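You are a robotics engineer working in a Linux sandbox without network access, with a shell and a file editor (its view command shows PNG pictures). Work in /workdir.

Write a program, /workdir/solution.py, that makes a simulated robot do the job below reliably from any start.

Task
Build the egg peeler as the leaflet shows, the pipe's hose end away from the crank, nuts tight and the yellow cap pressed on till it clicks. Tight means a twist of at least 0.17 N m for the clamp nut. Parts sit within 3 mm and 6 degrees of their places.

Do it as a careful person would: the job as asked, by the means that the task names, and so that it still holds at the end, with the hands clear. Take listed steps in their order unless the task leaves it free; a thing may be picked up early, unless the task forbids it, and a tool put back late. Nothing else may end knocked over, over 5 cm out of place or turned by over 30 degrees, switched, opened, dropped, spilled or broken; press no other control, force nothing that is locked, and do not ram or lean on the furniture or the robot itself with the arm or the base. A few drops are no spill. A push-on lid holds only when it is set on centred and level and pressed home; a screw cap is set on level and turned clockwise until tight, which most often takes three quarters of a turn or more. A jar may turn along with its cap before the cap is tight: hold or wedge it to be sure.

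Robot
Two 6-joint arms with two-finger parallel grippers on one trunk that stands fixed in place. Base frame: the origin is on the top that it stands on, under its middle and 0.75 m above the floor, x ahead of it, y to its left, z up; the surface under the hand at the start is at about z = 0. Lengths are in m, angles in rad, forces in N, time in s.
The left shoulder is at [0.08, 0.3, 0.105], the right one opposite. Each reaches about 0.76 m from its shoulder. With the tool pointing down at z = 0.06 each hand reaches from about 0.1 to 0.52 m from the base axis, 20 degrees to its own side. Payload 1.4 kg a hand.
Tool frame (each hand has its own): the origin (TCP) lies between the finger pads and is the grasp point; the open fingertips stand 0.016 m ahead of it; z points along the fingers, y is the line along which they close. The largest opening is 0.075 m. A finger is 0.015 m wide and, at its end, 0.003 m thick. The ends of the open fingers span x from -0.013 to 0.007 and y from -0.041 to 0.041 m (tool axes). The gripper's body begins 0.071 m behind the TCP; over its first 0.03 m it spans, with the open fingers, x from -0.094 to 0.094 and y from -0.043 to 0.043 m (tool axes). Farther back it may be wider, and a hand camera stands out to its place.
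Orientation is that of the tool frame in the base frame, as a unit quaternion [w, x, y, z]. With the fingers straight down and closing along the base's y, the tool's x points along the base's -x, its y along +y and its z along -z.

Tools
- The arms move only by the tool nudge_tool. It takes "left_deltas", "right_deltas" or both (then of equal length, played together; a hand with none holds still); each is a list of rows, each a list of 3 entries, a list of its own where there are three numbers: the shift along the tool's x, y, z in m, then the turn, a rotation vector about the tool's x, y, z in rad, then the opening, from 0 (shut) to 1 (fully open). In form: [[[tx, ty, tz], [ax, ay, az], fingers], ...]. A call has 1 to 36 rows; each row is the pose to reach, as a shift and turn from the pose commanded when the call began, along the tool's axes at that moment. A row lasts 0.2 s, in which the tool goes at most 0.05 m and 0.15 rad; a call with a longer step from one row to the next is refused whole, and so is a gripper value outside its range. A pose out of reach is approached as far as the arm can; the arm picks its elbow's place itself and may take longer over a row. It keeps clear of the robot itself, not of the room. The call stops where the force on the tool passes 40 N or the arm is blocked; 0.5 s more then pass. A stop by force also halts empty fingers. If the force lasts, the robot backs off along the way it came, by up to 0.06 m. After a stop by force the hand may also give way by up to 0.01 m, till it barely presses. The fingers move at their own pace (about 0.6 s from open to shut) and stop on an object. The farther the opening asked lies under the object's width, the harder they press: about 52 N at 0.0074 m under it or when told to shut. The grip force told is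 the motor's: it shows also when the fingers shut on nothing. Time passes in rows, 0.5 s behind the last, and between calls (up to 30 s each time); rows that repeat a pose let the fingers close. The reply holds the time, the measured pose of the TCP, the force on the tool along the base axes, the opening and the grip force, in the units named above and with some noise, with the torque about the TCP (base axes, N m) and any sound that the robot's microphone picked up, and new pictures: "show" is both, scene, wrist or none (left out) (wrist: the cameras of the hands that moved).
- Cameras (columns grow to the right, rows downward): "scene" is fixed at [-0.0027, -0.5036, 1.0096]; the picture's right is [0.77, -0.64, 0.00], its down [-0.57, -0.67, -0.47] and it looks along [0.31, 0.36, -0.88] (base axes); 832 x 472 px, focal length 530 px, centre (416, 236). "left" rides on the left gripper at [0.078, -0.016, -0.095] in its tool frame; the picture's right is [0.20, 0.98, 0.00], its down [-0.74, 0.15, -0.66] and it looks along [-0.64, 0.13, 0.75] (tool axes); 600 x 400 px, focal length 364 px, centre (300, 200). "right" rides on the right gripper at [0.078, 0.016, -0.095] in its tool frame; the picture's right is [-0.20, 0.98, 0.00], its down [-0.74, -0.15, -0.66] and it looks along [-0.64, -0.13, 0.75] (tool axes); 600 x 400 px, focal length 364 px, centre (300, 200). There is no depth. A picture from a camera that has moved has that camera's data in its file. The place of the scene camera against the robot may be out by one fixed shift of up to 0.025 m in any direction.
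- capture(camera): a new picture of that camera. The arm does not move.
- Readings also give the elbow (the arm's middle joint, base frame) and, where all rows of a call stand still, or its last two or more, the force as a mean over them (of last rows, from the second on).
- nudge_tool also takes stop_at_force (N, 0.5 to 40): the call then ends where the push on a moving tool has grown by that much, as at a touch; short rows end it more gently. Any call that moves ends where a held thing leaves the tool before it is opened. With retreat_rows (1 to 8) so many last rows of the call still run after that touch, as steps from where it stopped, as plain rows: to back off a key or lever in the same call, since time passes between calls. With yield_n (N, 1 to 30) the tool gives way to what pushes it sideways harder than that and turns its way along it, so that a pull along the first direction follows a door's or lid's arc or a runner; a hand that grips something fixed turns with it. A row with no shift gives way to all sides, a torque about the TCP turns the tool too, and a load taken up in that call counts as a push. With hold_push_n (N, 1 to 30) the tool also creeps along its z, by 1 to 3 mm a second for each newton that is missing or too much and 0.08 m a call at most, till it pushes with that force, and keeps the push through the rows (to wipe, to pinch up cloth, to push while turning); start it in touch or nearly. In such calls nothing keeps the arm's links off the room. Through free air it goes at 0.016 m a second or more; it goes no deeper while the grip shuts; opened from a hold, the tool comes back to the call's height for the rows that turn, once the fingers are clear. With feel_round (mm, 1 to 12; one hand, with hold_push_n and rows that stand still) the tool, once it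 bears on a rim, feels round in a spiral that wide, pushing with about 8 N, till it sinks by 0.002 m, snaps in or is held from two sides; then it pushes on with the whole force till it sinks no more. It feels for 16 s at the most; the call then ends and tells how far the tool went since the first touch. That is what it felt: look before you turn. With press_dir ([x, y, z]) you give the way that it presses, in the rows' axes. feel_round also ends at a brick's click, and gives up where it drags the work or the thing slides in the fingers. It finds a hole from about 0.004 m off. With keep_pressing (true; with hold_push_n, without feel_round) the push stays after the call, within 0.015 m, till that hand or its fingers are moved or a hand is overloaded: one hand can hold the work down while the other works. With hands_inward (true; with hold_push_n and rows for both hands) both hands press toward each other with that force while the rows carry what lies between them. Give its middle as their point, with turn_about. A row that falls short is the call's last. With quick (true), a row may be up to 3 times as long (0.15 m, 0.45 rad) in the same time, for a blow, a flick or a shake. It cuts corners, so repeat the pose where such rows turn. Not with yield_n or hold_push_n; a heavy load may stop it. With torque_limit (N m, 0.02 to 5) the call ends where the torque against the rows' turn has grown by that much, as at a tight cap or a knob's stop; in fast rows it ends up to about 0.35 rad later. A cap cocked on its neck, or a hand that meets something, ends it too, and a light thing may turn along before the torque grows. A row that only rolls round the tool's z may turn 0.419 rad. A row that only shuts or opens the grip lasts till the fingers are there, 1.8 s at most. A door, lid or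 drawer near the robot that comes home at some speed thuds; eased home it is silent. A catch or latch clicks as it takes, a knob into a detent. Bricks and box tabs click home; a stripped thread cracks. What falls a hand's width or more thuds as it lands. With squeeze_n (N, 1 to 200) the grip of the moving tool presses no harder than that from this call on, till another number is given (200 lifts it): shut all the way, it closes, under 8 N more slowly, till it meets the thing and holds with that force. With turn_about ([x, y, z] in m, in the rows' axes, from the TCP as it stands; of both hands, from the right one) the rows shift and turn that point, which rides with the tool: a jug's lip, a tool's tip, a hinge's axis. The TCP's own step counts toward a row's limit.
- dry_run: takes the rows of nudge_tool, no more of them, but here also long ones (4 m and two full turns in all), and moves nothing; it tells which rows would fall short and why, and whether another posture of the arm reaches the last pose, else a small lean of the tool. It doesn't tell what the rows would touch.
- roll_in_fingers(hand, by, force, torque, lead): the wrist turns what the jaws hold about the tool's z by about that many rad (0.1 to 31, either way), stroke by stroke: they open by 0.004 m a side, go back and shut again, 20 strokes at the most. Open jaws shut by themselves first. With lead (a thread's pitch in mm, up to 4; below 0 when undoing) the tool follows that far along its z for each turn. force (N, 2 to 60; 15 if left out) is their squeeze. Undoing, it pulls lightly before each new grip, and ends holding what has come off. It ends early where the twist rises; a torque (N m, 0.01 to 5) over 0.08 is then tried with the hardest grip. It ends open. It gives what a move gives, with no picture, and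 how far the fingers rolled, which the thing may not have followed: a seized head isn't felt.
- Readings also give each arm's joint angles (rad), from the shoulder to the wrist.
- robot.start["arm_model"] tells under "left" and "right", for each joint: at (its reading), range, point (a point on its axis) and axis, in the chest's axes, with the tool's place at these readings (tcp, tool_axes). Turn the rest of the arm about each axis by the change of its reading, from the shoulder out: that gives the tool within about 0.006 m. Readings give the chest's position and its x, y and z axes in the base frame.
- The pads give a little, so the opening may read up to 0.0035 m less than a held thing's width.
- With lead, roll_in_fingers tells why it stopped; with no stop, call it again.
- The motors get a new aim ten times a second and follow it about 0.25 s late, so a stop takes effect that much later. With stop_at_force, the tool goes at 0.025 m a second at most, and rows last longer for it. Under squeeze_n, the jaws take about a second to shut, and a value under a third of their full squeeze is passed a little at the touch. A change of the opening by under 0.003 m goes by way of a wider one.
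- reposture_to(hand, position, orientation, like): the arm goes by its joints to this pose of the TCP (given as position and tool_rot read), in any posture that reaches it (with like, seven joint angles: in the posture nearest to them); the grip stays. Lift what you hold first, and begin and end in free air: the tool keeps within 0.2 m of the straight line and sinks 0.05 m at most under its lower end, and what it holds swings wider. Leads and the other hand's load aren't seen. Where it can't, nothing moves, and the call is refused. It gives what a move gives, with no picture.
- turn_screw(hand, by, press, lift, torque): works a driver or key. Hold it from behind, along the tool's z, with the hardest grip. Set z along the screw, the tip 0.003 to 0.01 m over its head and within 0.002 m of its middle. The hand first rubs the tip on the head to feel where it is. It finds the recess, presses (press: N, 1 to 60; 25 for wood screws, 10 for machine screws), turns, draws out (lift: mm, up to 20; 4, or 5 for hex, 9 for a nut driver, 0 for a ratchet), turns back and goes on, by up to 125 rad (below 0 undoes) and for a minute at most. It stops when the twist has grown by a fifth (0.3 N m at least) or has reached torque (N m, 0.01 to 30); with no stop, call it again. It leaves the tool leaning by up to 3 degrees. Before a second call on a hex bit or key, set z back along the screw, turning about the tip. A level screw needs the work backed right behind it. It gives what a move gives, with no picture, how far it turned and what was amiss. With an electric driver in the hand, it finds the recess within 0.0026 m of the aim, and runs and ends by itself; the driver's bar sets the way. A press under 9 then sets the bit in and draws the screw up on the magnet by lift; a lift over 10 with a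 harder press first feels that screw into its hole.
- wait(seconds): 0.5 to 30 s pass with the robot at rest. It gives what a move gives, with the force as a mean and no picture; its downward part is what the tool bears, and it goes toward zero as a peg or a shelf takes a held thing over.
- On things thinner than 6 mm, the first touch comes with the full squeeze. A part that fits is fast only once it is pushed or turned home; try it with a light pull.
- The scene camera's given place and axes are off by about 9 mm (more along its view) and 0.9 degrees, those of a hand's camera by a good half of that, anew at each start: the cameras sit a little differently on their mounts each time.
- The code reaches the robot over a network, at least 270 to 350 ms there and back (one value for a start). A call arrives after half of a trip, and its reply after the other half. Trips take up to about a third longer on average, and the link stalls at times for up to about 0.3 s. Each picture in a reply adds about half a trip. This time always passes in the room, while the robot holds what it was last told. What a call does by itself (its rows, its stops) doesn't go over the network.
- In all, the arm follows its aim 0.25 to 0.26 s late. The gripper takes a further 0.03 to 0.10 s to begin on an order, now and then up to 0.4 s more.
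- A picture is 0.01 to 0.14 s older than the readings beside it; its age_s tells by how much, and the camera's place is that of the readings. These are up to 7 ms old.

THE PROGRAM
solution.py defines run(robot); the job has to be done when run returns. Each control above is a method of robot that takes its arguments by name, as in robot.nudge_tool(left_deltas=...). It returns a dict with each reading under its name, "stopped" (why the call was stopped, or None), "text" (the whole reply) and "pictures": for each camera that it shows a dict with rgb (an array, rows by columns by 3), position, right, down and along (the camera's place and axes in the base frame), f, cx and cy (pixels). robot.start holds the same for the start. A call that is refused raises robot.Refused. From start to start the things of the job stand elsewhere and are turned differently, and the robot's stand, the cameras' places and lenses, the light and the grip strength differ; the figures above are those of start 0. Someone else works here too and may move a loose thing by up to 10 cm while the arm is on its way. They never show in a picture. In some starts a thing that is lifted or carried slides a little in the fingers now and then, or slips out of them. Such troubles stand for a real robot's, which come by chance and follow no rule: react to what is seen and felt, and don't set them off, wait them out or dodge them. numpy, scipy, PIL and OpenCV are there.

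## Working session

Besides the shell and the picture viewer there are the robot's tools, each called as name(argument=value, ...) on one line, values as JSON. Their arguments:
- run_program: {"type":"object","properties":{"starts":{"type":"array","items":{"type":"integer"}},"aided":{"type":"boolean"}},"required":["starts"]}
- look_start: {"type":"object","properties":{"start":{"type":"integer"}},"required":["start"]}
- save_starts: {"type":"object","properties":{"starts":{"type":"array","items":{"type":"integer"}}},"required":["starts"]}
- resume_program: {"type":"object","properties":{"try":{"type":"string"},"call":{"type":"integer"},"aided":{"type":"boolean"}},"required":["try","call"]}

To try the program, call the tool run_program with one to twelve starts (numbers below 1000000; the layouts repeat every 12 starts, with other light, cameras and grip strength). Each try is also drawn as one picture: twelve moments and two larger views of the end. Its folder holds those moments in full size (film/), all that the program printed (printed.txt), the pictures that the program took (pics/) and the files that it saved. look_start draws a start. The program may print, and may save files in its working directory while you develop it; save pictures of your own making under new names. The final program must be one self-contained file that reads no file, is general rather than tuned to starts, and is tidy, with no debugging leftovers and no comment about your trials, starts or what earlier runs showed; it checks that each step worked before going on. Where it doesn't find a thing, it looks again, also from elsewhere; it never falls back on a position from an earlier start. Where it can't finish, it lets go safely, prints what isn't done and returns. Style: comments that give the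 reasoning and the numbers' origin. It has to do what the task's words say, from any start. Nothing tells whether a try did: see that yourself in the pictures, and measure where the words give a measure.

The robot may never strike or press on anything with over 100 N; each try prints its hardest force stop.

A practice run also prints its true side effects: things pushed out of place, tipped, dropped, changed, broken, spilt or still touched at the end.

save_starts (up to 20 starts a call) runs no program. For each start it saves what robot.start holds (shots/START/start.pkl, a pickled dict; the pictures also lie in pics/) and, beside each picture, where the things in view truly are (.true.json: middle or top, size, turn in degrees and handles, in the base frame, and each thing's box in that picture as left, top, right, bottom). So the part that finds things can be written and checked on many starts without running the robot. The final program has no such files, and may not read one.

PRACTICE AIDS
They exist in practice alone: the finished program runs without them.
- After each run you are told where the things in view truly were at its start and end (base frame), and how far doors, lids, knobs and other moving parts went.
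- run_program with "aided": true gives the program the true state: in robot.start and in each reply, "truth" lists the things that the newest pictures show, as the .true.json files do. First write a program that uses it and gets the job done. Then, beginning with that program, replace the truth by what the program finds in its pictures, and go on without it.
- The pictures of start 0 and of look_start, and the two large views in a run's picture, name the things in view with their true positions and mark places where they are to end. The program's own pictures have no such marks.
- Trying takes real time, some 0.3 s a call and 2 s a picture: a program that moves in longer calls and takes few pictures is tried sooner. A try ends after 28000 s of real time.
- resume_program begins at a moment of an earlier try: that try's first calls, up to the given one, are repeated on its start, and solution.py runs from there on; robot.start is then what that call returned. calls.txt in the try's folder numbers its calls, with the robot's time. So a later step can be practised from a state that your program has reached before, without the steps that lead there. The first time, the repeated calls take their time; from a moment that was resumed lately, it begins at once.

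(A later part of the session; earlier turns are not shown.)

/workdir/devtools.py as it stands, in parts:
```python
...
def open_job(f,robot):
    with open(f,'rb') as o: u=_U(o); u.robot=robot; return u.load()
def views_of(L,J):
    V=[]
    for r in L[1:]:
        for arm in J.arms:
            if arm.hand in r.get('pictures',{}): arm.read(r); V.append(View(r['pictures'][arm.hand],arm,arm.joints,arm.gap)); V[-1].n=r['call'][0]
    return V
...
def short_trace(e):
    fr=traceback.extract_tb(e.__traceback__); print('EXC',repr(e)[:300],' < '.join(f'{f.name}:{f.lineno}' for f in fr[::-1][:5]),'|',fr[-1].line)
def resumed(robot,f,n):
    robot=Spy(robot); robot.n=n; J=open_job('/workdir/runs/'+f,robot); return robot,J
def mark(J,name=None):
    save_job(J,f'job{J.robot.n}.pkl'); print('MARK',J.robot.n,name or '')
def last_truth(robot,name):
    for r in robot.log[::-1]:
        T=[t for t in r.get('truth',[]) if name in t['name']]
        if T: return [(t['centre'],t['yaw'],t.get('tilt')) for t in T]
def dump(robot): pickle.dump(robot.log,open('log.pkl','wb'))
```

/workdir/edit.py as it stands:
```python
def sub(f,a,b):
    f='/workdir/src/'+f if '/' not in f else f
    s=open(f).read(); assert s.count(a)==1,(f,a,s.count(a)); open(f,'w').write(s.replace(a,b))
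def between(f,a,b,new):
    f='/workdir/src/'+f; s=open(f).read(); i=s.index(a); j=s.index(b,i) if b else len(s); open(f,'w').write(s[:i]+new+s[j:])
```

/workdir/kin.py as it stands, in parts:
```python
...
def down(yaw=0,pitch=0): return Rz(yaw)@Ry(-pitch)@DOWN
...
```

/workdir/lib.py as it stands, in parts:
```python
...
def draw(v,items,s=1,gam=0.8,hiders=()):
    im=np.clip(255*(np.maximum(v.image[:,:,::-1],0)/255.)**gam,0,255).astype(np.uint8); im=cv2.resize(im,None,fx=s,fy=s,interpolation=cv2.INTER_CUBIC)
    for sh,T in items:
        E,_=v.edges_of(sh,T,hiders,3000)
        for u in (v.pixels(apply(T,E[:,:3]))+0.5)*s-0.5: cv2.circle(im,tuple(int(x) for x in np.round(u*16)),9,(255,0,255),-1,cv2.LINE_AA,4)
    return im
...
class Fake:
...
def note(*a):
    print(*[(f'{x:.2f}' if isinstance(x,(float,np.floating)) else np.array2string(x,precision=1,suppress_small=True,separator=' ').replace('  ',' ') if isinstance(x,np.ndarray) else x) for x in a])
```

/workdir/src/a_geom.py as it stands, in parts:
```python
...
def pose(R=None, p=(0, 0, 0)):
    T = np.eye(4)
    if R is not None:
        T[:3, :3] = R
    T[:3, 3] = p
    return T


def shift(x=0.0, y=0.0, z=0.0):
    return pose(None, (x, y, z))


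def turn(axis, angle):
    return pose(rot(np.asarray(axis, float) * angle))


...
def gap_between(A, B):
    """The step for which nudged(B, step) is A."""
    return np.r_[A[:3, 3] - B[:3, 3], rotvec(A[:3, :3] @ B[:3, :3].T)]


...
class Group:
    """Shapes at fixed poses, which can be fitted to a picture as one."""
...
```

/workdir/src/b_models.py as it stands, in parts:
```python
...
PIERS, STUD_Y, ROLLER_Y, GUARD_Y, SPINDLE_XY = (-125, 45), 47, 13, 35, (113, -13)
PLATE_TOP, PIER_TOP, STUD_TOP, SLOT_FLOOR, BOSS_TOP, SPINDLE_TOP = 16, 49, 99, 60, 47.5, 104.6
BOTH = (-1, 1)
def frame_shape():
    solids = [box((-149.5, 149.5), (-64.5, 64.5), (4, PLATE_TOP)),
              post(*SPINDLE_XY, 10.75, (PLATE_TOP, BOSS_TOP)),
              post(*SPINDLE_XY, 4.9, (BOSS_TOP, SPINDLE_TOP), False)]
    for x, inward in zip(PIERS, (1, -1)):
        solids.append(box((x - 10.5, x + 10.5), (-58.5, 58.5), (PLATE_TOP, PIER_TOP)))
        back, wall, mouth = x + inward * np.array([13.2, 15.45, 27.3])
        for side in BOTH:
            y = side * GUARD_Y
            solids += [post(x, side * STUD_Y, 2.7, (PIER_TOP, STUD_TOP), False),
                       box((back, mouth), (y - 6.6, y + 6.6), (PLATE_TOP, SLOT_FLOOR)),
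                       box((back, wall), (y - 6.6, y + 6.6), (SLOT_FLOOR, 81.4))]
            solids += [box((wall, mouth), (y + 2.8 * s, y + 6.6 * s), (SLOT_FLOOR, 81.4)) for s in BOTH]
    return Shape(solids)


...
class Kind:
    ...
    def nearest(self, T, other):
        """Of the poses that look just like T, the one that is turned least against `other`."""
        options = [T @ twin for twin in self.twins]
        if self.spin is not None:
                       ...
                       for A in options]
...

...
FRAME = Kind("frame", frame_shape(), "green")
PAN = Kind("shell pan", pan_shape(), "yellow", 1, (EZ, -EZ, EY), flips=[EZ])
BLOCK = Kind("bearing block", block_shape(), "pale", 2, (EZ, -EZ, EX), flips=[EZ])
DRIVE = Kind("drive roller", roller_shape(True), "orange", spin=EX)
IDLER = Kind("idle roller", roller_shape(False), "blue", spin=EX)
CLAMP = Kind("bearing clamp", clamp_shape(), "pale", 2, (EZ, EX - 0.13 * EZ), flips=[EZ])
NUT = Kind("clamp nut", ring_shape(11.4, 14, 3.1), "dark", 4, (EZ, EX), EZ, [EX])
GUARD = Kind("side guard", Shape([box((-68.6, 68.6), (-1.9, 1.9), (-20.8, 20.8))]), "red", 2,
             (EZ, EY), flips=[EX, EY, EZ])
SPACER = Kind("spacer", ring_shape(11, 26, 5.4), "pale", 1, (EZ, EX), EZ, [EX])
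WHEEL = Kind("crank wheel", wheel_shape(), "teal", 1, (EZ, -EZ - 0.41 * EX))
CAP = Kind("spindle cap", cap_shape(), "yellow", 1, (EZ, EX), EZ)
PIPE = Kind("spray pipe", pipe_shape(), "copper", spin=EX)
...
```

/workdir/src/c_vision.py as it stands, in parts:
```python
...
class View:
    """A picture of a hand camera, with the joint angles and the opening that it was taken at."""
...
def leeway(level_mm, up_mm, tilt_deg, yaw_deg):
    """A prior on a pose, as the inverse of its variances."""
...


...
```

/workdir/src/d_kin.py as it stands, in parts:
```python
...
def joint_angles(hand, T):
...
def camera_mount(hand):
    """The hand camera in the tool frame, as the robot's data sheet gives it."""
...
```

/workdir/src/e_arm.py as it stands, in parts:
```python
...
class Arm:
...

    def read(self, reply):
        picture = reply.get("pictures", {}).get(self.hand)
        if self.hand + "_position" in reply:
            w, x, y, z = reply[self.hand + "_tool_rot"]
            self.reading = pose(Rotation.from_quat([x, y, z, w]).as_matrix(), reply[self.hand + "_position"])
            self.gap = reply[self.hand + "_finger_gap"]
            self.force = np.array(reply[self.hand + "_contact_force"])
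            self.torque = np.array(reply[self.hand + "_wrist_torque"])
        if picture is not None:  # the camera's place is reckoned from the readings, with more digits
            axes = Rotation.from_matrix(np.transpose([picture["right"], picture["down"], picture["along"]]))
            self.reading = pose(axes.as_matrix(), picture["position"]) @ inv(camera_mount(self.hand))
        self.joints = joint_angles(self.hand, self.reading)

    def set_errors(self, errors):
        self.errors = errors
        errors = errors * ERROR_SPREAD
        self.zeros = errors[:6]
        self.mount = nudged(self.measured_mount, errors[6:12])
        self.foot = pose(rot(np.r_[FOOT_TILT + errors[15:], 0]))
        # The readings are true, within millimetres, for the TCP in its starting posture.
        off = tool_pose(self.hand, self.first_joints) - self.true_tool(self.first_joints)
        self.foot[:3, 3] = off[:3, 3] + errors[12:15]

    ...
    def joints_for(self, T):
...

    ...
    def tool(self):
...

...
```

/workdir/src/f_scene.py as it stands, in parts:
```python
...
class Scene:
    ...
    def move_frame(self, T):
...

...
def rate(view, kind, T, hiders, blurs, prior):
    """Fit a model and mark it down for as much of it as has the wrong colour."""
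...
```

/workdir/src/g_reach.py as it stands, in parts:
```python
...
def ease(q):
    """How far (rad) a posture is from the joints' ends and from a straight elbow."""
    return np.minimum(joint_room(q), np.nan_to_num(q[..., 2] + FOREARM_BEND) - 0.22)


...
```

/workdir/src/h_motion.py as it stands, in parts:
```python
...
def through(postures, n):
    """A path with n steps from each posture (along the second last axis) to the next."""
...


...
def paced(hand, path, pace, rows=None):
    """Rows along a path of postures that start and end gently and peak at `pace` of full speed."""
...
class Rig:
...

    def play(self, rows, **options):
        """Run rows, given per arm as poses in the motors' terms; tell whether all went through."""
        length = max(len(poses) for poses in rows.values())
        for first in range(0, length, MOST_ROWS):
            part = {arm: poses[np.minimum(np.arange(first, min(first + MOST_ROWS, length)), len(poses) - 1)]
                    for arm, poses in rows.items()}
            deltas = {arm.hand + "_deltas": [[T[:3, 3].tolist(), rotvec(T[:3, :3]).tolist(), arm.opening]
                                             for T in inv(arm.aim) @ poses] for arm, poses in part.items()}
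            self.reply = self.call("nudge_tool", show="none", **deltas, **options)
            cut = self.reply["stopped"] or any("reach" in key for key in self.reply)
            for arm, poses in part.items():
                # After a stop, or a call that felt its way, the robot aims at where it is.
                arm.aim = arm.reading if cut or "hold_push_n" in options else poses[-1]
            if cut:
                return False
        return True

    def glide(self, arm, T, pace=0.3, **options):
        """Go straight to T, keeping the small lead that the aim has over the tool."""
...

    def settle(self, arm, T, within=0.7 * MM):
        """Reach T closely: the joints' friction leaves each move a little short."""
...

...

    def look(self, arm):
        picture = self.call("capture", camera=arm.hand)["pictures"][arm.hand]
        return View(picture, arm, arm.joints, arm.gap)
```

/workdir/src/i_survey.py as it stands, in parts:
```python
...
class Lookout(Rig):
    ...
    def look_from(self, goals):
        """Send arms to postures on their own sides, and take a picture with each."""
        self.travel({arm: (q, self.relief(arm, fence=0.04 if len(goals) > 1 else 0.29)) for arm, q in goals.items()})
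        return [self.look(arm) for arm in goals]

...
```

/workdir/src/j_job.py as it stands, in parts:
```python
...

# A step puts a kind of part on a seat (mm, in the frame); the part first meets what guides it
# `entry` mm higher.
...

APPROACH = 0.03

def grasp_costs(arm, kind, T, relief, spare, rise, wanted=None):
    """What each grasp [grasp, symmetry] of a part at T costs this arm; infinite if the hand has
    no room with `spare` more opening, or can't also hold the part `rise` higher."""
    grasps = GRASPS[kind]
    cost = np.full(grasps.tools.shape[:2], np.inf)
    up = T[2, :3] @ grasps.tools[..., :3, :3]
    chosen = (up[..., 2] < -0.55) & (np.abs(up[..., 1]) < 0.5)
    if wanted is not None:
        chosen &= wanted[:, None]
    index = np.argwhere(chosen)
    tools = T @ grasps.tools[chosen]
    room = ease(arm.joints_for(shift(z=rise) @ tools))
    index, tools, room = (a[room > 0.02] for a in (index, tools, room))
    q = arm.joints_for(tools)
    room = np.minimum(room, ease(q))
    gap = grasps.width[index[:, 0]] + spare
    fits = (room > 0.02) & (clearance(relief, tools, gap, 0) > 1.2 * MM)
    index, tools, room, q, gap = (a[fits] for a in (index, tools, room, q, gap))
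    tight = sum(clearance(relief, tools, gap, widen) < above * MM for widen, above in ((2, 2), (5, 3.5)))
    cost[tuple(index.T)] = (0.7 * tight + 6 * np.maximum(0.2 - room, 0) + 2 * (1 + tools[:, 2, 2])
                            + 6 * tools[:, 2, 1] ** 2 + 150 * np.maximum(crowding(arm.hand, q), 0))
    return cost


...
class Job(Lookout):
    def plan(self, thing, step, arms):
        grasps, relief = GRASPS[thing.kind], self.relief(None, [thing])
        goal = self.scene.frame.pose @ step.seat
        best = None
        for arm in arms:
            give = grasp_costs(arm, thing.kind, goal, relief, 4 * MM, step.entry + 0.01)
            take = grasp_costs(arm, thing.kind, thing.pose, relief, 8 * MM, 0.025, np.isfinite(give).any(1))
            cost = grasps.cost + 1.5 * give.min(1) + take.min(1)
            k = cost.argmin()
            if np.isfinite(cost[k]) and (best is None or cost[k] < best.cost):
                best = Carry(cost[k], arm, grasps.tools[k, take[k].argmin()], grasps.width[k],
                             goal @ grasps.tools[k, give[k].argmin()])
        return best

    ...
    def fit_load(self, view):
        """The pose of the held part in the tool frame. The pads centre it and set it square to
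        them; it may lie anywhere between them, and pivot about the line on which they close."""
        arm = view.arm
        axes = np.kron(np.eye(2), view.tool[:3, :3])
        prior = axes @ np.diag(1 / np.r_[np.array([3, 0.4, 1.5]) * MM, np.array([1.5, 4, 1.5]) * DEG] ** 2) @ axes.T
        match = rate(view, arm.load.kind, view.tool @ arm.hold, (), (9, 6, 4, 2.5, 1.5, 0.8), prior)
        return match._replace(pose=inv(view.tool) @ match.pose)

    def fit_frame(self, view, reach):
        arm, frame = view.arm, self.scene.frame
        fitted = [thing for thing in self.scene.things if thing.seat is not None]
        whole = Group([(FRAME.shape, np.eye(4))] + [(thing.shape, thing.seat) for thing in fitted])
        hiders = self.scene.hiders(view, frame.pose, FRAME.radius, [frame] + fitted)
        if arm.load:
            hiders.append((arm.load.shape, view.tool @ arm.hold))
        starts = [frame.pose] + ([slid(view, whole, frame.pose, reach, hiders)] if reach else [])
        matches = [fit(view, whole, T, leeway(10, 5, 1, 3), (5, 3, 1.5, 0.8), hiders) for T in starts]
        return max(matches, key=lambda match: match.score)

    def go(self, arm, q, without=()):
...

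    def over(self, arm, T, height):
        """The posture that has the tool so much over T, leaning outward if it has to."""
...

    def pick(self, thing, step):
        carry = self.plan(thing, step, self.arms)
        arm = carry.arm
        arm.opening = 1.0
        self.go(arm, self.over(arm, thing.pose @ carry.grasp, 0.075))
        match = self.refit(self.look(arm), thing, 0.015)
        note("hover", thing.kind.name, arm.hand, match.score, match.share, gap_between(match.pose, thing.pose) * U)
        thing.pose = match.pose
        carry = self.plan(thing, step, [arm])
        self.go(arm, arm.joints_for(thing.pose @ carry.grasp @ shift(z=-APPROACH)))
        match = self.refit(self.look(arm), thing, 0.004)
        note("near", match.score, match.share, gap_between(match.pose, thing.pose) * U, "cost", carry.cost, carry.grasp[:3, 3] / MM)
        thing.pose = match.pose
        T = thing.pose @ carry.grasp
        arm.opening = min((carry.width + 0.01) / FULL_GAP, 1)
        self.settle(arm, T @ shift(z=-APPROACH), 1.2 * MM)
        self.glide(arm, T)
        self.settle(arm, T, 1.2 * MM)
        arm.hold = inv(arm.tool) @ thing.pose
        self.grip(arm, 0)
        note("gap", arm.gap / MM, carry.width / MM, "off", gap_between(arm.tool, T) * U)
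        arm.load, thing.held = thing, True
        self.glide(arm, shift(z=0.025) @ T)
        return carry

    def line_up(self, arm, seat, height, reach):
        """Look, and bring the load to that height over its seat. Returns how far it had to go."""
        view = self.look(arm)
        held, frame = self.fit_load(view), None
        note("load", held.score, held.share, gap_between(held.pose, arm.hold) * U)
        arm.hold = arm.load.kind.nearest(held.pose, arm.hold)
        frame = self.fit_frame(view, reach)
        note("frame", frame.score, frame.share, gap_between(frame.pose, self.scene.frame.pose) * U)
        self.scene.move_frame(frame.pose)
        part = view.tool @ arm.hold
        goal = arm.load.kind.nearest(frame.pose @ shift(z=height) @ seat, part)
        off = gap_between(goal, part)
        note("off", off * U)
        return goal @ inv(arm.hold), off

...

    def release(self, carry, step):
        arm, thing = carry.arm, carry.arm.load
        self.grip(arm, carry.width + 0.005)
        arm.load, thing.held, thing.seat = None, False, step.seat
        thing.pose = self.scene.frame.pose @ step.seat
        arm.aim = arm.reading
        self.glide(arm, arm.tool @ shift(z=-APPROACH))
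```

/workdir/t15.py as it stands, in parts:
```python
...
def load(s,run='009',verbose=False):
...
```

```bash
cd /workdir; python - <<'EOF'
from edit import *
between('e_arm.py','    def read(self','    def set_errors','''    def read(self, reply):
        w, x, y, z = reply[self.hand + "_tool_rot"]
        R = Rotation.from_quat([x, y, z, w]).as_matrix()
        picture = reply.get("pictures", {}).get(self.hand)
        if picture is not None:  # the camera's axes are told with one more digit than the tool's
            axes = np.transpose([picture["right"], picture["down"], picture["along"]])
            R = Rotation.from_matrix(axes).as_matrix() @ camera_mount(self.hand)[:3, :3].T
        self.reading = pose(R, reply[self.hand + "_position"])
        self.joints = joint_angles(self.hand, self.reading)
        self.gap = reply[self.hand + "_finger_gap"]
        self.force = np.array(reply[self.hand + "_contact_force"])
        self.torque = np.array(reply[self.hand + "_wrist_torque"])

''')
between('h_motion.py','    def look(self',None,'''    def looks(self, arms):
        self.play({arm: arm.aim[None] for arm in arms}, show="wrist")
        return [View(self.reply["pictures"][arm.hand], arm, arm.joints, arm.gap) for arm in arms]

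    def look(self, arm):
        return self.looks([arm])[0]
''')
sub('h_motion.py','def play(self, rows, **options):','def play(self, rows, show="none", **options):')
sub('h_motion.py','show="none", **deltas','show=show, **deltas')
sub('i_survey.py','return [self.look(arm) for arm in goals]','return self.looks(list(goals))')
sub('b_models.py','16, 49, 99, 60, 47.5, 104.6','16, 49.6, 99.6, 60.5, 48, 105.4')
sub('b_models.py','(SLOT_FLOOR, 81.4))]\n            solids','(SLOT_FLOOR, 82))]\n            solids')
sub('b_models.py','(SLOT_FLOOR, 81.4)) for s','(SLOT_FLOOR, 82)) for s')
between('j_job.py','# A step puts','APPROACH =','''# A step puts a kind of part on a seat (mm, in the frame). The part first meets what guides it
# `entry` mm higher, and is let go `drop` mm over its seat if the fingers have no room lower down.
Step = namedtuple("Step", "kind seat entry drop")
MIDDLE = sum(PIERS) / 2


def steps_of(kind, places, entry, drop=0):
    return [Step(kind, shift(*np.array(place) * MM), entry * MM, drop * MM) for place in places]


STEPS = (steps_of(PAN, [(MIDDLE, 0, 30)], 66)
         + steps_of(BLOCK, [(x, 0, 63) for x in PIERS], 50)
         + steps_of(DRIVE, [(MIDDLE, -ROLLER_Y, 62.5)], 18)
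         + steps_of(IDLER, [(MIDDLE, ROLLER_Y, 62.5)], 18, 7)
         + steps_of(CLAMP, [(x, 0, 96) for x in PIERS], 24)
         + steps_of(NUT, [(x, y * STUD_Y, 91.3) for x in PIERS for y in BOTH], 16)
         + steps_of(GUARD, [(MIDDLE, y * GUARD_Y, 81.3) for y in BOTH], 22)
         + steps_of(SPACER, [(*SPINDLE_XY, 61)], 58)
         + steps_of(WHEEL, [(*SPINDLE_XY, 84)], 32)
         + steps_of(CAP, [(*SPINDLE_XY, 104)], 10)
         + steps_of(PIPE, [(MIDDLE, 0, 132)], 14))

''')
sub('j_job.py','''        goal = self.scene.frame.pose @ step.seat
''','''        goal = self.scene.frame.pose @ shift(z=step.drop) @ step.seat
''')
sub('j_job.py','4 * MM, step.entry + 0.01)','4 * MM, step.entry - step.drop + 0.01)')
between('j_job.py','    def fit_frame','    def go(','''    def fit_frame(self, view, known):
        """The frame with all that is on it, as one more picture shows it. `known` is the inverse
        variance of its pose so far; what comes back includes that."""
        arm, frame = view.arm, self.scene.frame
        fitted = [thing for thing in self.scene.things if thing.seat is not None]
        whole = Group([(FRAME.shape, np.eye(4))] + [(thing.shape, thing.seat) for thing in fitted])
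        hiders = self.scene.hiders(view, frame.pose, FRAME.radius, [frame] + fitted)
        if arm.load:
            hiders.append((arm.load.shape, view.tool @ arm.hold))
        match = fit(view, whole, frame.pose, known, (5, 3, 1.5, 0.8), hiders)
        return match._replace(certainty=match.certainty + known)

''')
between('j_job.py','    def line_up','    def release','''    def line_up(self, arm, seat, known):
        """Look, and work out the tool pose that puts the load on that seat."""
        view = self.look(arm)
        held = self.fit_load(view)
        change = gap_between(held.pose, arm.hold)
        arm.hold = arm.load.kind.nearest(held.pose, arm.hold)
        frame = self.fit_frame(view, known)
        moved = gap_between(frame.pose, self.scene.frame.pose)
        self.scene.move_frame(frame.pose)
        part = view.tool @ arm.hold
        goal = arm.load.kind.nearest(frame.pose @ seat, part)
        note("  load", held.score, held.share, change * U, "frame", frame.score, frame.share, moved * U, np.sqrt(np.diag(np.linalg.inv(frame.certainty)))[:3] / MM, "off", gap_between(goal, part) * U)
        known = np.linalg.inv(np.linalg.inv(frame.certainty) + np.linalg.inv(leeway(0.3, 0.3, 0.1, 0.1)))
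        return goal @ inv(arm.hold), known

    def place(self, carry, step):
        arm = carry.arm
        self.go(arm, arm.joints_for(shift(z=step.entry - step.drop + 0.01) @ carry.target))
        above = shift(z=step.entry + 0.003) @ step.seat
        T, known = self.line_up(arm, above, leeway(1.5, 1, 0.3, 0.4))
        for _ in range(3):
            self.settle(arm, T, 0.4 * MM)
            T, known = self.line_up(arm, above, known)
            off = gap_between(T, arm.tool)
            if np.linalg.norm(off[:2]) < 0.5 * MM and np.linalg.norm(off[3:]) < 0.5 * DEG:
                break
        return T

''')
EOF
cat > solution.py <<'EOF'
import sys; sys.path.insert(0,'/workdir')
from devtools import *
def run(robot):
    robot,J=resumed(robot,'014_start1/job136.pkl',136); sc=J.scene
    sc.move_frame(shift(.3318,-.004)@turn(EZ,-90*DEG))
    for th in sc.things:
        if th.seat is not None and th.kind is BLOCK: th.seat=STEPS[1].seat
    try:
        for st in STEPS[2:7]:
            th=min([t for t in sc.of(st.kind) if t.seat is None],key=lambda th:(J.plan(th,st,J.arms) or [99])[0]); c=J.pick(th,st); arm=c.arm
            T=J.place(c,st); z0=T[2,3]-st.entry-0.003
            ok=J.glide(arm,shift(z=-st.entry-0.003+(st.drop or -0.004))@T,0.15,stop_at_force=10); note('down',ok,(arm.tool[2,3]-z0)*1000,arm.force,gap_between(arm.tool,T)*U)
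            J.release(c,st); J.look(arm); print(last_truth(robot,st.kind.name)); mark(J)
    except Exception as e: short_trace(e)
    dump(robot)
EOF
```

```text
(no output)
```

resume_program(try="014_start1", call=136, aided=true)

```text
start 1: the program ran to its end; ended at 371 s after 13 calls; force stops 0; side effects: peeler block0 is still touched; picture: runs/015_start1/film.png
truly, at the start (base frame, m): peeler frame middle [0.33, -0.005, 0.053], turned -90.0 degrees; shell pan middle [0.162, 0.427, 0.018], turned 47.0 degrees; bearing block middle [0.171, 0.212, 0.018], turned -123.0 degrees; bearing block middle [0.449, 0.077, 0.013], turned 178.0 degrees; drive roller middle [0.353, 0.309, 0.026], turned -88.0 degrees; idle roller middle [0.408, 0.322, 0.026], turned -88.0 degrees; spray pipe middle [0.465, 0.318, 0.028], turned -88.0 degrees; bearing clamp middle [0.352, -0.307, 0.04], turned 117.0 degrees; side guard middle [0.435, -0.27, 0.031], turned -90.0 degrees; bearing clamp middle [0.09, -0.423, 0.032], turned 176.0 degrees; side guard middle [0.49, -0.27, 0.031], turned -90.0 degrees; spacer middle [0.25, -0.245, 0.021], turned 12.0 degrees; crank wheel middle [0.413, -0.432, 0.028], turned 55.0 degrees; clamp nut middle [0.09, 0.031, 0.007], turned 93.0 degrees; clamp nut middle [0.211, 0.006, 0.007], turned -21.0 degrees; spindle cap middle [0.148, -0.379, 0.008], turned 147.0 degrees
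truly, at the end (base frame, m): peeler frame middle [0.33, -0.005, 0.053], turned -90.0 degrees; shell pan middle [0.33, 0.035, 0.03], turned -90.0 degrees; bearing block middle [0.17, 0.212, 0.018], turned -123.0 degrees; bearing block middle [0.331, 0.12, 0.063], turned -90.0 degrees; drive roller middle [0.353, 0.309, 0.026], turned -88.0 degrees; idle roller middle [0.408, 0.322, 0.026], turned -88.0 degrees; spray pipe middle [0.465, 0.318, 0.028], turned -88.0 degrees; bearing clamp middle [0.352, -0.307, 0.04], turned 117.0 degrees; side guard middle [0.435, -0.27, 0.031], turned -90.0 degrees; bearing clamp middle [0.09, -0.423, 0.032], turned 176.0 degrees; side guard middle [0.49, -0.27, 0.031], turned -90.0 degrees; spacer middle [0.25, -0.245, 0.021], turned 12.0 degrees; crank wheel middle [0.413, -0.432, 0.028], turned 55.0 degrees; clamp nut middle [0.442, -0.083, 0.007], turned 15.0 degrees; clamp nut middle [0.09, 0.031, 0.007], turned 93.0 degrees; clamp nut middle [0.15, -0.233, 0.007], turned -126.0 degrees
hover bearing block right 0.61 0.57 [-0.8 1.3 0.1 3.7 -2.  0.6]
near 0.67 0.97 [ 1.2 -1.6 1. -3.3 1.3 -0.4] cost 0.35 [-0. -1.4 7.8]
gap 17.20 17.90 off [ 0.1 -0.1 -0.6 -0.1 0. -0.3]
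EXC Trouble('a pose is out of reach') glide:1359 < pick:1725 < run:10 | raise Trouble("a pose is out of reach")
```

```bash
cd /workdir; python - <<'EOF'
from edit import *
sub('g_reach.py','FOREARM_BEND) - 0.22)','FOREARM_BEND) - 0.3)')
sub('j_job.py','''        self.glide(arm, shift(z=0.025) @ T)
''','''        self.play({arm: paced(arm.hand, through(np.array([arm.joints, self.over(arm, T, 0.03)]), 6), 0.3)})
''')
EOF
```

```text
(no output)
```

resume_program(try="014_start1", call=136, aided=true)

```text
start 1: the program ran to its end; ended at 472 s after 66 calls; force stops 0; side effects: none; picture: runs/016_start1/film.png
truly, at the start (base frame, m): peeler frame middle [0.33, -0.005, 0.053], turned -90.0 degrees; shell pan middle [0.162, 0.427, 0.018], turned 47.0 degrees; bearing block middle [0.171, 0.212, 0.018], turned -123.0 degrees; bearing block middle [0.449, 0.077, 0.013], turned 178.0 degrees; drive roller middle [0.353, 0.309, 0.026], turned -88.0 degrees; idle roller middle [0.408, 0.322, 0.026], turned -88.0 degrees; spray pipe middle [0.465, 0.318, 0.028], turned -88.0 degrees; bearing clamp middle [0.352, -0.307, 0.04], turned 117.0 degrees; side guard middle [0.435, -0.27, 0.031], turned -90.0 degrees; bearing clamp middle [0.09, -0.423, 0.032], turned 176.0 degrees; side guard middle [0.49, -0.27, 0.031], turned -90.0 degrees; spacer middle [0.25, -0.245, 0.021], turned 12.0 degrees; crank wheel middle [0.413, -0.432, 0.028], turned 55.0 degrees; clamp nut middle [0.09, 0.031, 0.007], turned 93.0 degrees; clamp nut middle [0.211, 0.006, 0.007], turned -21.0 degrees; spindle cap middle [0.148, -0.379, 0.008], turned 147.0 degrees
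truly, at the end (base frame, m): peeler frame middle [0.33, -0.005, 0.053], turned -90.0 degrees; shell pan middle [0.33, 0.035, 0.03], turned -90.0 degrees; bearing block middle [0.329, -0.05, 0.063], turned 90.0 degrees; bearing block middle [0.33, 0.121, 0.063], turned -90.0 degrees; drive roller middle [0.316, 0.024, 0.063], turned -90.0 degrees; idle roller middle [0.408, 0.322, 0.026], turned -88.0 degrees; bearing clamp middle [0.352, -0.307, 0.04], turned 117.0 degrees; bearing clamp middle [0.09, -0.423, 0.032], turned 176.0 degrees; side guard middle [0.49, -0.27, 0.031], turned -90.0 degrees; spacer middle [0.25, -0.245, 0.021], turned 12.0 degrees; crank wheel middle [0.413, -0.432, 0.028], turned 55.0 degrees; clamp nut middle [0.442, -0.083, 0.007], turned 15.0 degrees; clamp nut middle [0.15, -0.233, 0.007], turned -126.0 degrees; clamp nut middle [0.211, 0.006, 0.007], turned -21.0 degrees; spindle cap middle [0.148, -0.379, 0.008], turned 147.0 degrees; roller board middle [0.364, 0.311, 0.016], turned -88.0 degrees
hover bearing block right 0.61 0.57 [-0.4 1.2 0.2 3.7 -2.1 0.6]
near 0.63 0.99 [ 0.5 -1.3 1. -3.2 1.4 -0.4] cost 0.68 [-0. -7.4 7.8]
gap 17.40 17.90 off [-0.4 0.2 -0.6 -0.2 -0.  0.2]
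  load 0.19 0.57 [ 0.3 -0.  0.5 0.3 -0.1 -0.1] frame 0.72 0.28 [ 0.3 -2.2 -0.8 -0.  0.1 -0.1] [0.2 0.1 0.2] off [ -1.2 -0.3 -13.  -0.1  0.7  0.2]
  load 0.23 0.58 [ 0.2 -0.1 0.8 1.  0.6 0.2] frame 0.69 0.30 [ 0.2 0.2 0.4 0. -0. -0. ] [0.1 0.1 0.2] off [-0.2 0.5 0.8 0.8 -0.5 0.6]
  load 0.24 0.59 [ 0.3 -0.1 0.4 0.7 0.5 0.1] frame 0.69 0.30 [-0.3 0.2 0.1 -0. -0.  0.1] [0.1 0.1 0.1] off [-0.3 0.4 0.  0.5 -0.5 0.4]
  load 0.23 0.59 [ 0.5 -0.1 0.3 0.7 0.8 0.2] frame 0.68 0.31 [-0.1 0.3 0.1 0. -0.  0. ] [0.1 0.1 0.1] off [ 0.3 0.7 0.3 0.5 -0.7 0.5]
down False 13.88 [-0.9 -0.3 -0.9] [ -2.3 -0.5 -39.1  0.8 -0.9 -0.5]
[([0.33, -0.05, 0.063], 90.0, 0), ([0.331, 0.12, 0.063], -90.0, 0)]
MARK 169 
hover drive roller left 0.72 0.74 [-0.4 -3.6 -1.5 -0.5 -0. -0.6]
near 0.70 0.77 [ 0.3 1.  1.4 -0. -0.  0.1] cost 0.35 [8. 0. 8.]
gap 23.00 24.00 off [ 0.1 0.2 -0.5 0.2 0.1 -0. ]
  load 0.59 0.51 [-1.8 -0.3 -0.4 -0.  2.3 -0.7] frame 0.74 0.17 [-0.7 1.8 -0.4 0. -0.2 0.2] [0.1 0.4 0.3] off [-2.  3.8 -3.7 -1.6 -0. -0.7]
  load 0.64 0.51 [-0.7 0.2 0.7 0. -0.3 0.1] frame 0.71 0.15 [ 0.7 0.3 0. -0. -0.  0.1] [0.1 0.4 0.2] off [ 0.5 0.9 -0.  0.5 0.  0.1]
  load 0.67 0.51 [ 0.1 -0.1 -0.4 -0.  0.1 -0.1] frame 0.76 0.15 [-0.1 0.3 -0. -0.  0.  0. ] [0.1 0.3 0.2] off [-0.2 1. -0.5 0.1 0.  0.1]
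  load 0.67 0.51 [-0.1 0.  0.2 0. -0.1 0. ] frame 0.70 0.15 [-0.1 0.4 0.  0.1 0.  0. ] [0.1 0.3 0.2] off [-0.1 0.3 0.4 0.2 0. -0. ]
down True 1.89 [ 1.4 -2.5 1.7] [ 0.4 -1.4 -19.1  0.1 -0.8 -0.2]
[([0.316, 0.024, 0.063], -90.0, 11)]
MARK 202 
EXC AttributeError("'NoneType' object has no attribute 'arm'") pick:1705 < run:10 | arm = carry.arm
```

```bash
cd /workdir; python - <<'EOF'
from edit import *
sub('j_job.py','18, 7)','18, 11)')
sub('j_job.py','(np.abs(up[..., 1]) < 0.5)','(np.abs(up[..., 1]) < 0.55)')
sub('j_job.py','match = rate(view, arm.load.kind, view.tool @ arm.hold, (), (9, 6, 4, 2.5, 1.5, 0.8), prior)','match = fit(view, arm.load.shape, view.tool @ arm.hold, prior, (9, 6, 4, 2.5, 1.5, 0.8))')
EOF
sed -i "s#'014_start1/job136.pkl',136#'016_start1/job202.pkl',202#; s/STEPS\[2:7\]/STEPS[4:7]/; /sc.move_frame/d; /for th in sc.things/d; /th.seat=STEPS/d" solution.py; cat > t22.py <<'EOF'
from devtools import *
run=sys.argv[1]; s=int(run.split('start')[1].split('/')[0]); J=open_job(f'runs/{run}',Fake(s)); sc=J.scene
for st in STEPS[int(sys.argv[2]):int(sys.argv[3])]:
    t=time.time(); C=[(J.plan(th,st,J.arms),th) for th in sc.of(st.kind) if th.seat is None]; ok=[c for c in C if c[0]]
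    if not C: print(st.kind.name,'absent'); continue
    c,th=min(ok,key=lambda c:c[0].cost) if ok else C[0]
    note(st.kind.name,th.place*1000,time.time()-t,*((c.cost,c.arm.hand,c.grasp[:3,3]*1000,c.target[:3,2]*10,c.arm.joints_for(c.target)) if c else ()))
    th.seat=st.seat; th.pose=sc.frame.pose@st.seat
EOF
python t22.py 016_start1/job202.pkl 4 8
```

```text
idle roller [409.6 325.9 24.2] 0.16 5.11 left [ 2.1 0. 10.8] [-2.5 -1.7 -9.5] [-0.7 0.7 1.1 1.4 0.3 0.8]
bearing clamp [ 353.6 -306.  28.5] 0.19 1.39 right [ 0.  2.6 11.1] [ 6.5 0. -7.6] [1.1 0.7 1. 1.1 0.6 1.1]
bearing clamp [ 89.9 -422.  20.8] 0.09 5.30 right [ 0.7 -0.  7.9] [ 0.  1.7 -9.8] [ 0.8 0.4 1.4 1.2 -0.1 -0.7]
clamp nut [213.1  7.3  6.6] 0.65 2.63 left [-1.9 0. 10.8] [-0.8 -1.5 -9.9] [-0.4 0.  1.9 1.2 0.1 -1.5]
```

resume_program(try="016_start1", call=202, aided=true)

```text
start 1: the program ran to its end; ended at 657 s after 101 calls; force stops 0; side effects: none; picture: runs/017_start1/film.png
truly, at the start (base frame, m): peeler frame middle [0.33, -0.005, 0.053], turned -90.0 degrees; shell pan middle [0.162, 0.427, 0.018], turned 47.0 degrees; bearing block middle [0.171, 0.212, 0.018], turned -123.0 degrees; bearing block middle [0.449, 0.077, 0.013], turned 178.0 degrees; drive roller middle [0.353, 0.309, 0.026], turned -88.0 degrees; idle roller middle [0.408, 0.322, 0.026], turned -88.0 degrees; spray pipe middle [0.465, 0.318, 0.028], turned -88.0 degrees; bearing clamp middle [0.352, -0.307, 0.04], turned 117.0 degrees; side guard middle [0.435, -0.27, 0.031], turned -90.0 degrees; bearing clamp middle [0.09, -0.423, 0.032], turned 176.0 degrees; side guard middle [0.49, -0.27, 0.031], turned -90.0 degrees; spacer middle [0.25, -0.245, 0.021], turned 12.0 degrees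; crank wheel middle [0.413, -0.432, 0.028], turned 55.0 degrees; clamp nut middle [0.09, 0.031, 0.007], turned 93.0 degrees; clamp nut middle [0.211, 0.006, 0.007], turned -21.0 degrees; spindle cap middle [0.148, -0.379, 0.008], turned 147.0 degrees
truly, at the end (base frame, m): peeler frame middle [0.33, -0.005, 0.053], turned -90.0 degrees; shell pan middle [0.33, 0.035, 0.03], turned -90.0 degrees; bearing block middle [0.329, -0.05, 0.063], turned 90.0 degrees; bearing block middle [0.329, 0.12, 0.063], turned -90.0 degrees; drive roller middle [0.316, 0.023, 0.063], turned -90.0 degrees; idle roller middle [0.342, 0.031, 0.063], turned -90.0 degrees; spray pipe middle [0.465, 0.318, 0.028], turned -88.0 degrees; bearing clamp middle [0.33, 0.12, 0.108], turned -90.0 degrees; side guard middle [0.435, -0.27, 0.031], turned -90.0 degrees; bearing clamp middle [0.329, -0.05, 0.108], turned -90.0 degrees; side guard middle [0.49, -0.27, 0.031], turned -90.0 degrees; spacer middle [0.25, -0.245, 0.021], turned 12.0 degrees; crank wheel middle [0.413, -0.432, 0.028], turned 55.0 degrees; clamp nut middle [0.442, -0.083, 0.007], turned 15.0 degrees; clamp nut middle [0.09, 0.031, 0.007], turned 93.0 degrees; clamp nut middle [0.15, -0.233, 0.007], turned -126.0 degrees
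-0.  1.5 1. -0.5 -0. -0.1] cost 5.11 [ 2.1 0. 10.8]
gap 22.70 24.00 off [ 0.2 -0.6 -0.8 0. -0.  0.1]
  load 0.76 0.49 [-0.3 0.8 -1.8 0.  0.3 0.1] frame 0.60 0.18 [-2.3 -0.7 0.6 0.1 -0.2 -0. ] [0.2 0.5 0.3] off [-3.4 -6.6 -5.5 -1.2 -0.  0.3]
  load 0.77 0.49 [ 0.3 0.1 0.3 -0. -0.2 -0. ] frame 0.64 0.21 [-0. -0.1 0.1 0.  0. -0. ] [0.1 0.3 0.2] off [ 0.1 -0.6 0.4 0.1 0. -0.3]
  load 0.78 0.49 [-0.1 -0. -0.1 0.  0.1 0. ] frame 0.63 0.20 [ 0.5 0. -0.  0.  0.  0. ] [0.1 0.3 0.2] off [ 1.  0.2 1.2 -0.1 -0.  0.2]
  load 0.77 0.49 [-0.1 -0.  0.2 -0. -0.1 -0. ] frame 0.62 0.21 [ 0.5 0.1 -0.1 0.1 -0.  0. ] [0.1 0.3 0.2] off [0.1 0.5 0.3 0.2 0. 0.1]
down True 10.22 [ 1.3 -1.5 0.2] [ 0.5  0.2 -10.8  0.  -0.2 -0.2]
[([0.341, 0.031, 0.063], -90.0, 8)]
MARK 236 
hover bearing clamp right 0.59 0.46 [-2. -0.2 0.6 0.6 -0.7 -0. ]
near 0.69 0.86 [-0.2 -0.2 -0.1 -0.5 1.3 0. ] cost 1.31 [ 0. -2.7 7.5]
gap 7.10 7.70 off [-0.3 0.4 0.3 -0.1 0.2 0.1]
  load 0.24 0.61 [-2.5 0.6 0.1 -2.6 -2.1 2. ] frame 0.44 0.40 [ 2.1 -0.1 0.1 0. -0.3 0.2] [0.2 0.3 0.6] off [ 1.1 1. -4.3 1.5 -2.1 2.8]
  load 0.28 0.59 [-1.9 0.5 0.1 -1.9 -0.4 0.6] frame 0.49 0.38 [ 0.5 -0.2 0.1 -0.1 -0.3 -0.1] [0.1 0.2 0.4] off [ 2.6 2.4 -2.2 1.6 -0.4 1.5]
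  load 0.29 0.59 [-0.7 0.4 0.1 -1.  0.9 0.6] frame 0.51 0.39 [-0.3 -0.1 -0.4 -0.1 -0.1 0. ] [0.1 0.3 0.4] off [ 3.  2.5 -1.7 0.8 1.  1.7]
  load 0.27 0.59 [-0.1 0.1 -0.1 -0.3 -0.1 -0. ] frame 0.54 0.38 [-0.1 -0.1 -0.4 -0.1 -0.1 -0.1] [0.1 0.3 0.4] off [ 2.7 2.3 -2.4 1.1 0.6 1.4]
down False 34.24 [-0.4 0.7 1.8] [-3.9 -6.6 7.2 0.2 -2.8 -3.3]
[([0.33, 0.12, 0.108], -90.0, 0), ([0.09, -0.423, 0.032], 176.0, 0)]
MARK 268 
hover bearing clamp right 0.72 0.82 [ 0.5 1. -1. -1. -1.9 0.7]
near 0.68 1.00 [-0. -0.4 0.1 -0.1 -0.2 0.1] cost 5.83 [ 0.7 -0. 29.9]
gap 22.20 22.60 off [-4.6 -0.5 24.4 -0.2 0.1 0.1]
  load 0.59 0.91 [-0.1 -1.3 -0.6 0.3 -0.6 0. ] frame 0.48 0.47 [-1. -0.4 0.3 0.2 0.1 -0.4] [0.3 0.4 0.5] off [-1.5 -1.1 17.5 -0.  0.5 0.1]
  load 0.63 0.92 [-0.2 -0.2 0.1 -0.  0.6 -0. ] frame 0.50 0.44 [ 0.3 -0.2 0.  0.  0.1 -0. ] [0.2 0.4 0.5] off [ 1.6 1.2 -0.3 0.9 0. -0.2]
  load 0.64 0.92 [-0. -0. -0. -0.  0.2 0. ] frame 0.54 0.45 [ 0.1 -0.2 0.  0.1 0.1 -0.1] [0.2 0.4 0.4] off [ 0.5 0.3 -0.5 0.3 0.1 -0.2]
  load 0.64 0.92 [-0. 0. -0. 0. 0. 0.] frame 0.53 0.48 [-0.1 0.1 0.2 -0.  0.1 -0. ] [0.2 0.4 0.4] off [0.2 0. 0.1 0.2 0. 0.1]
down True 2.29 [ 1. -0.6 4.7] [ -0.4  0.5 -24.7  0.4 -0.5  0. ]
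[([0.33, 0.12, 0.108], -90.0, 0), ([0.329, -0.05, 0.108], -90.0, 0)]
MARK 303
```

```bash
cd /workdir; cat > t26.py <<'EOF'
from devtools import *
L=pickle.load(open('runs/017_start1/log.pkl','rb')); J=open_job('runs/017_start1/job268.pkl',Fake(1)); V=views_of(L,J)
print([v.n for v in V])
for r in L[1:]:
    if r['stopped'] or any('reach' in k for k in r): print(r['call'],r['stopped'],[(k,v) for k,v in r.items() if 'reach' in k])
S=[v for v in V if 243<v.n<300]
cv2.imwrite('v/a.png',np.vstack([np.hstack([draw(S[k],[]) for k in ks]) for ks in ((0,3),(4,-1))]))
EOF
python t26.py
```

```text
[204, 206, 217, 222, 227, 232, 236, 239, 241, 249, 254, 259, 264, 268, 271, 273, 285, 290, 295, 299, 303]
(256, 'nudge_tool', {'show': 'none'}) None [('right hand out of reach, approached as far as the arm can', 'row 2 (row 2: joint 6 at its end (1 is at the shoulder); short by 0.004 m and 0.017 rad)')]
(258, 'nudge_tool', {'show': 'none'}) None [('right hand out of reach, approached as far as the arm can', 'row 1 (row 1: joint 6 at its end (1 is at the shoulder); short by 0.003 m and 0.017 rad)')]
(260, 'nudge_tool', {'show': 'none'}) None [('right hand out of reach, approached as far as the arm can', 'row 3 (row 3: joint 6 at its end (1 is at the shoulder); short by 0.003 m and 0.035 rad)')]
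(261, 'nudge_tool', {'show': 'none'}) None [('right hand out of reach, approached as far as the arm can', 'row 3 (row 3: joint 6 at its end (1 is at the shoulder); short by 0.004 m and 0.035 rad)')]
(262, 'nudge_tool', {'show': 'none'}) None [('right hand out of reach, approached as far as the arm can', 'row 3 (row 3: joint 6 at its end (1 is at the shoulder); short by 0.003 m and 0.017 rad)')]
(263, 'nudge_tool', {'show': 'none'}) None [('right hand out of reach, approached as far as the arm can', 'row 3 (row 3: joint 6 at its end (1 is at the shoulder); short by 0.003 m and 0.017 rad)')]
(265, 'nudge_tool', {'show': 'none', 'stop_at_force': 10}) stopped in row 7 (right hand): the force on the tool changed by as much as was asked; the commanded pose now lies on the row's line, as far along as the tool got [('right hand out of reach, approached as far as the arm can', 'row 7 (row 7: joint 6 at its end (1 is at the shoulder); short by 0.005 m and 0.017 rad)')]
(274, 'nudge_tool', {'show': 'none'}) None [('right hand out of reach, approached as far as the arm can', "row 2 (row 2: the arm would meet the robot's body; short by 0.005 m and 0.017 rad)")]
(277, 'nudge_tool', {'show': 'none'}) None [('right hand out of reach, approached as far as the arm can', "row 2 (row 2: the arm would meet the robot's body; short by 0.004 m and 0.0 rad)")]
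(278, 'nudge_tool', {'show': 'none'}) None [('right hand out of reach, approached as far as the arm can', "row 1 (row 1: the arm would meet the robot's body; short by 0.004 m and 0.0 rad)")]
(279, 'nudge_tool', {'show': 'none'}) None [('right hand out of reach, approached as far as the arm can', "row 1 (row 1: the arm would meet the robot's body; short by 0.004 m and 0.0 rad)")]
(280, 'nudge_tool', {'show': 'none'}) None [('right hand out of reach, approached as far as the arm can', "row 1 (row 1: the arm would meet the robot's body; short by 0.004 m and 0.0 rad)")]
(281, 'nudge_tool', {'show': 'none'}) None [('right hand out of reach, approached as far as the arm can', "row 1 (row 1: the arm would meet the robot's body; short by 0.004 m and 0.0 rad)")]
```

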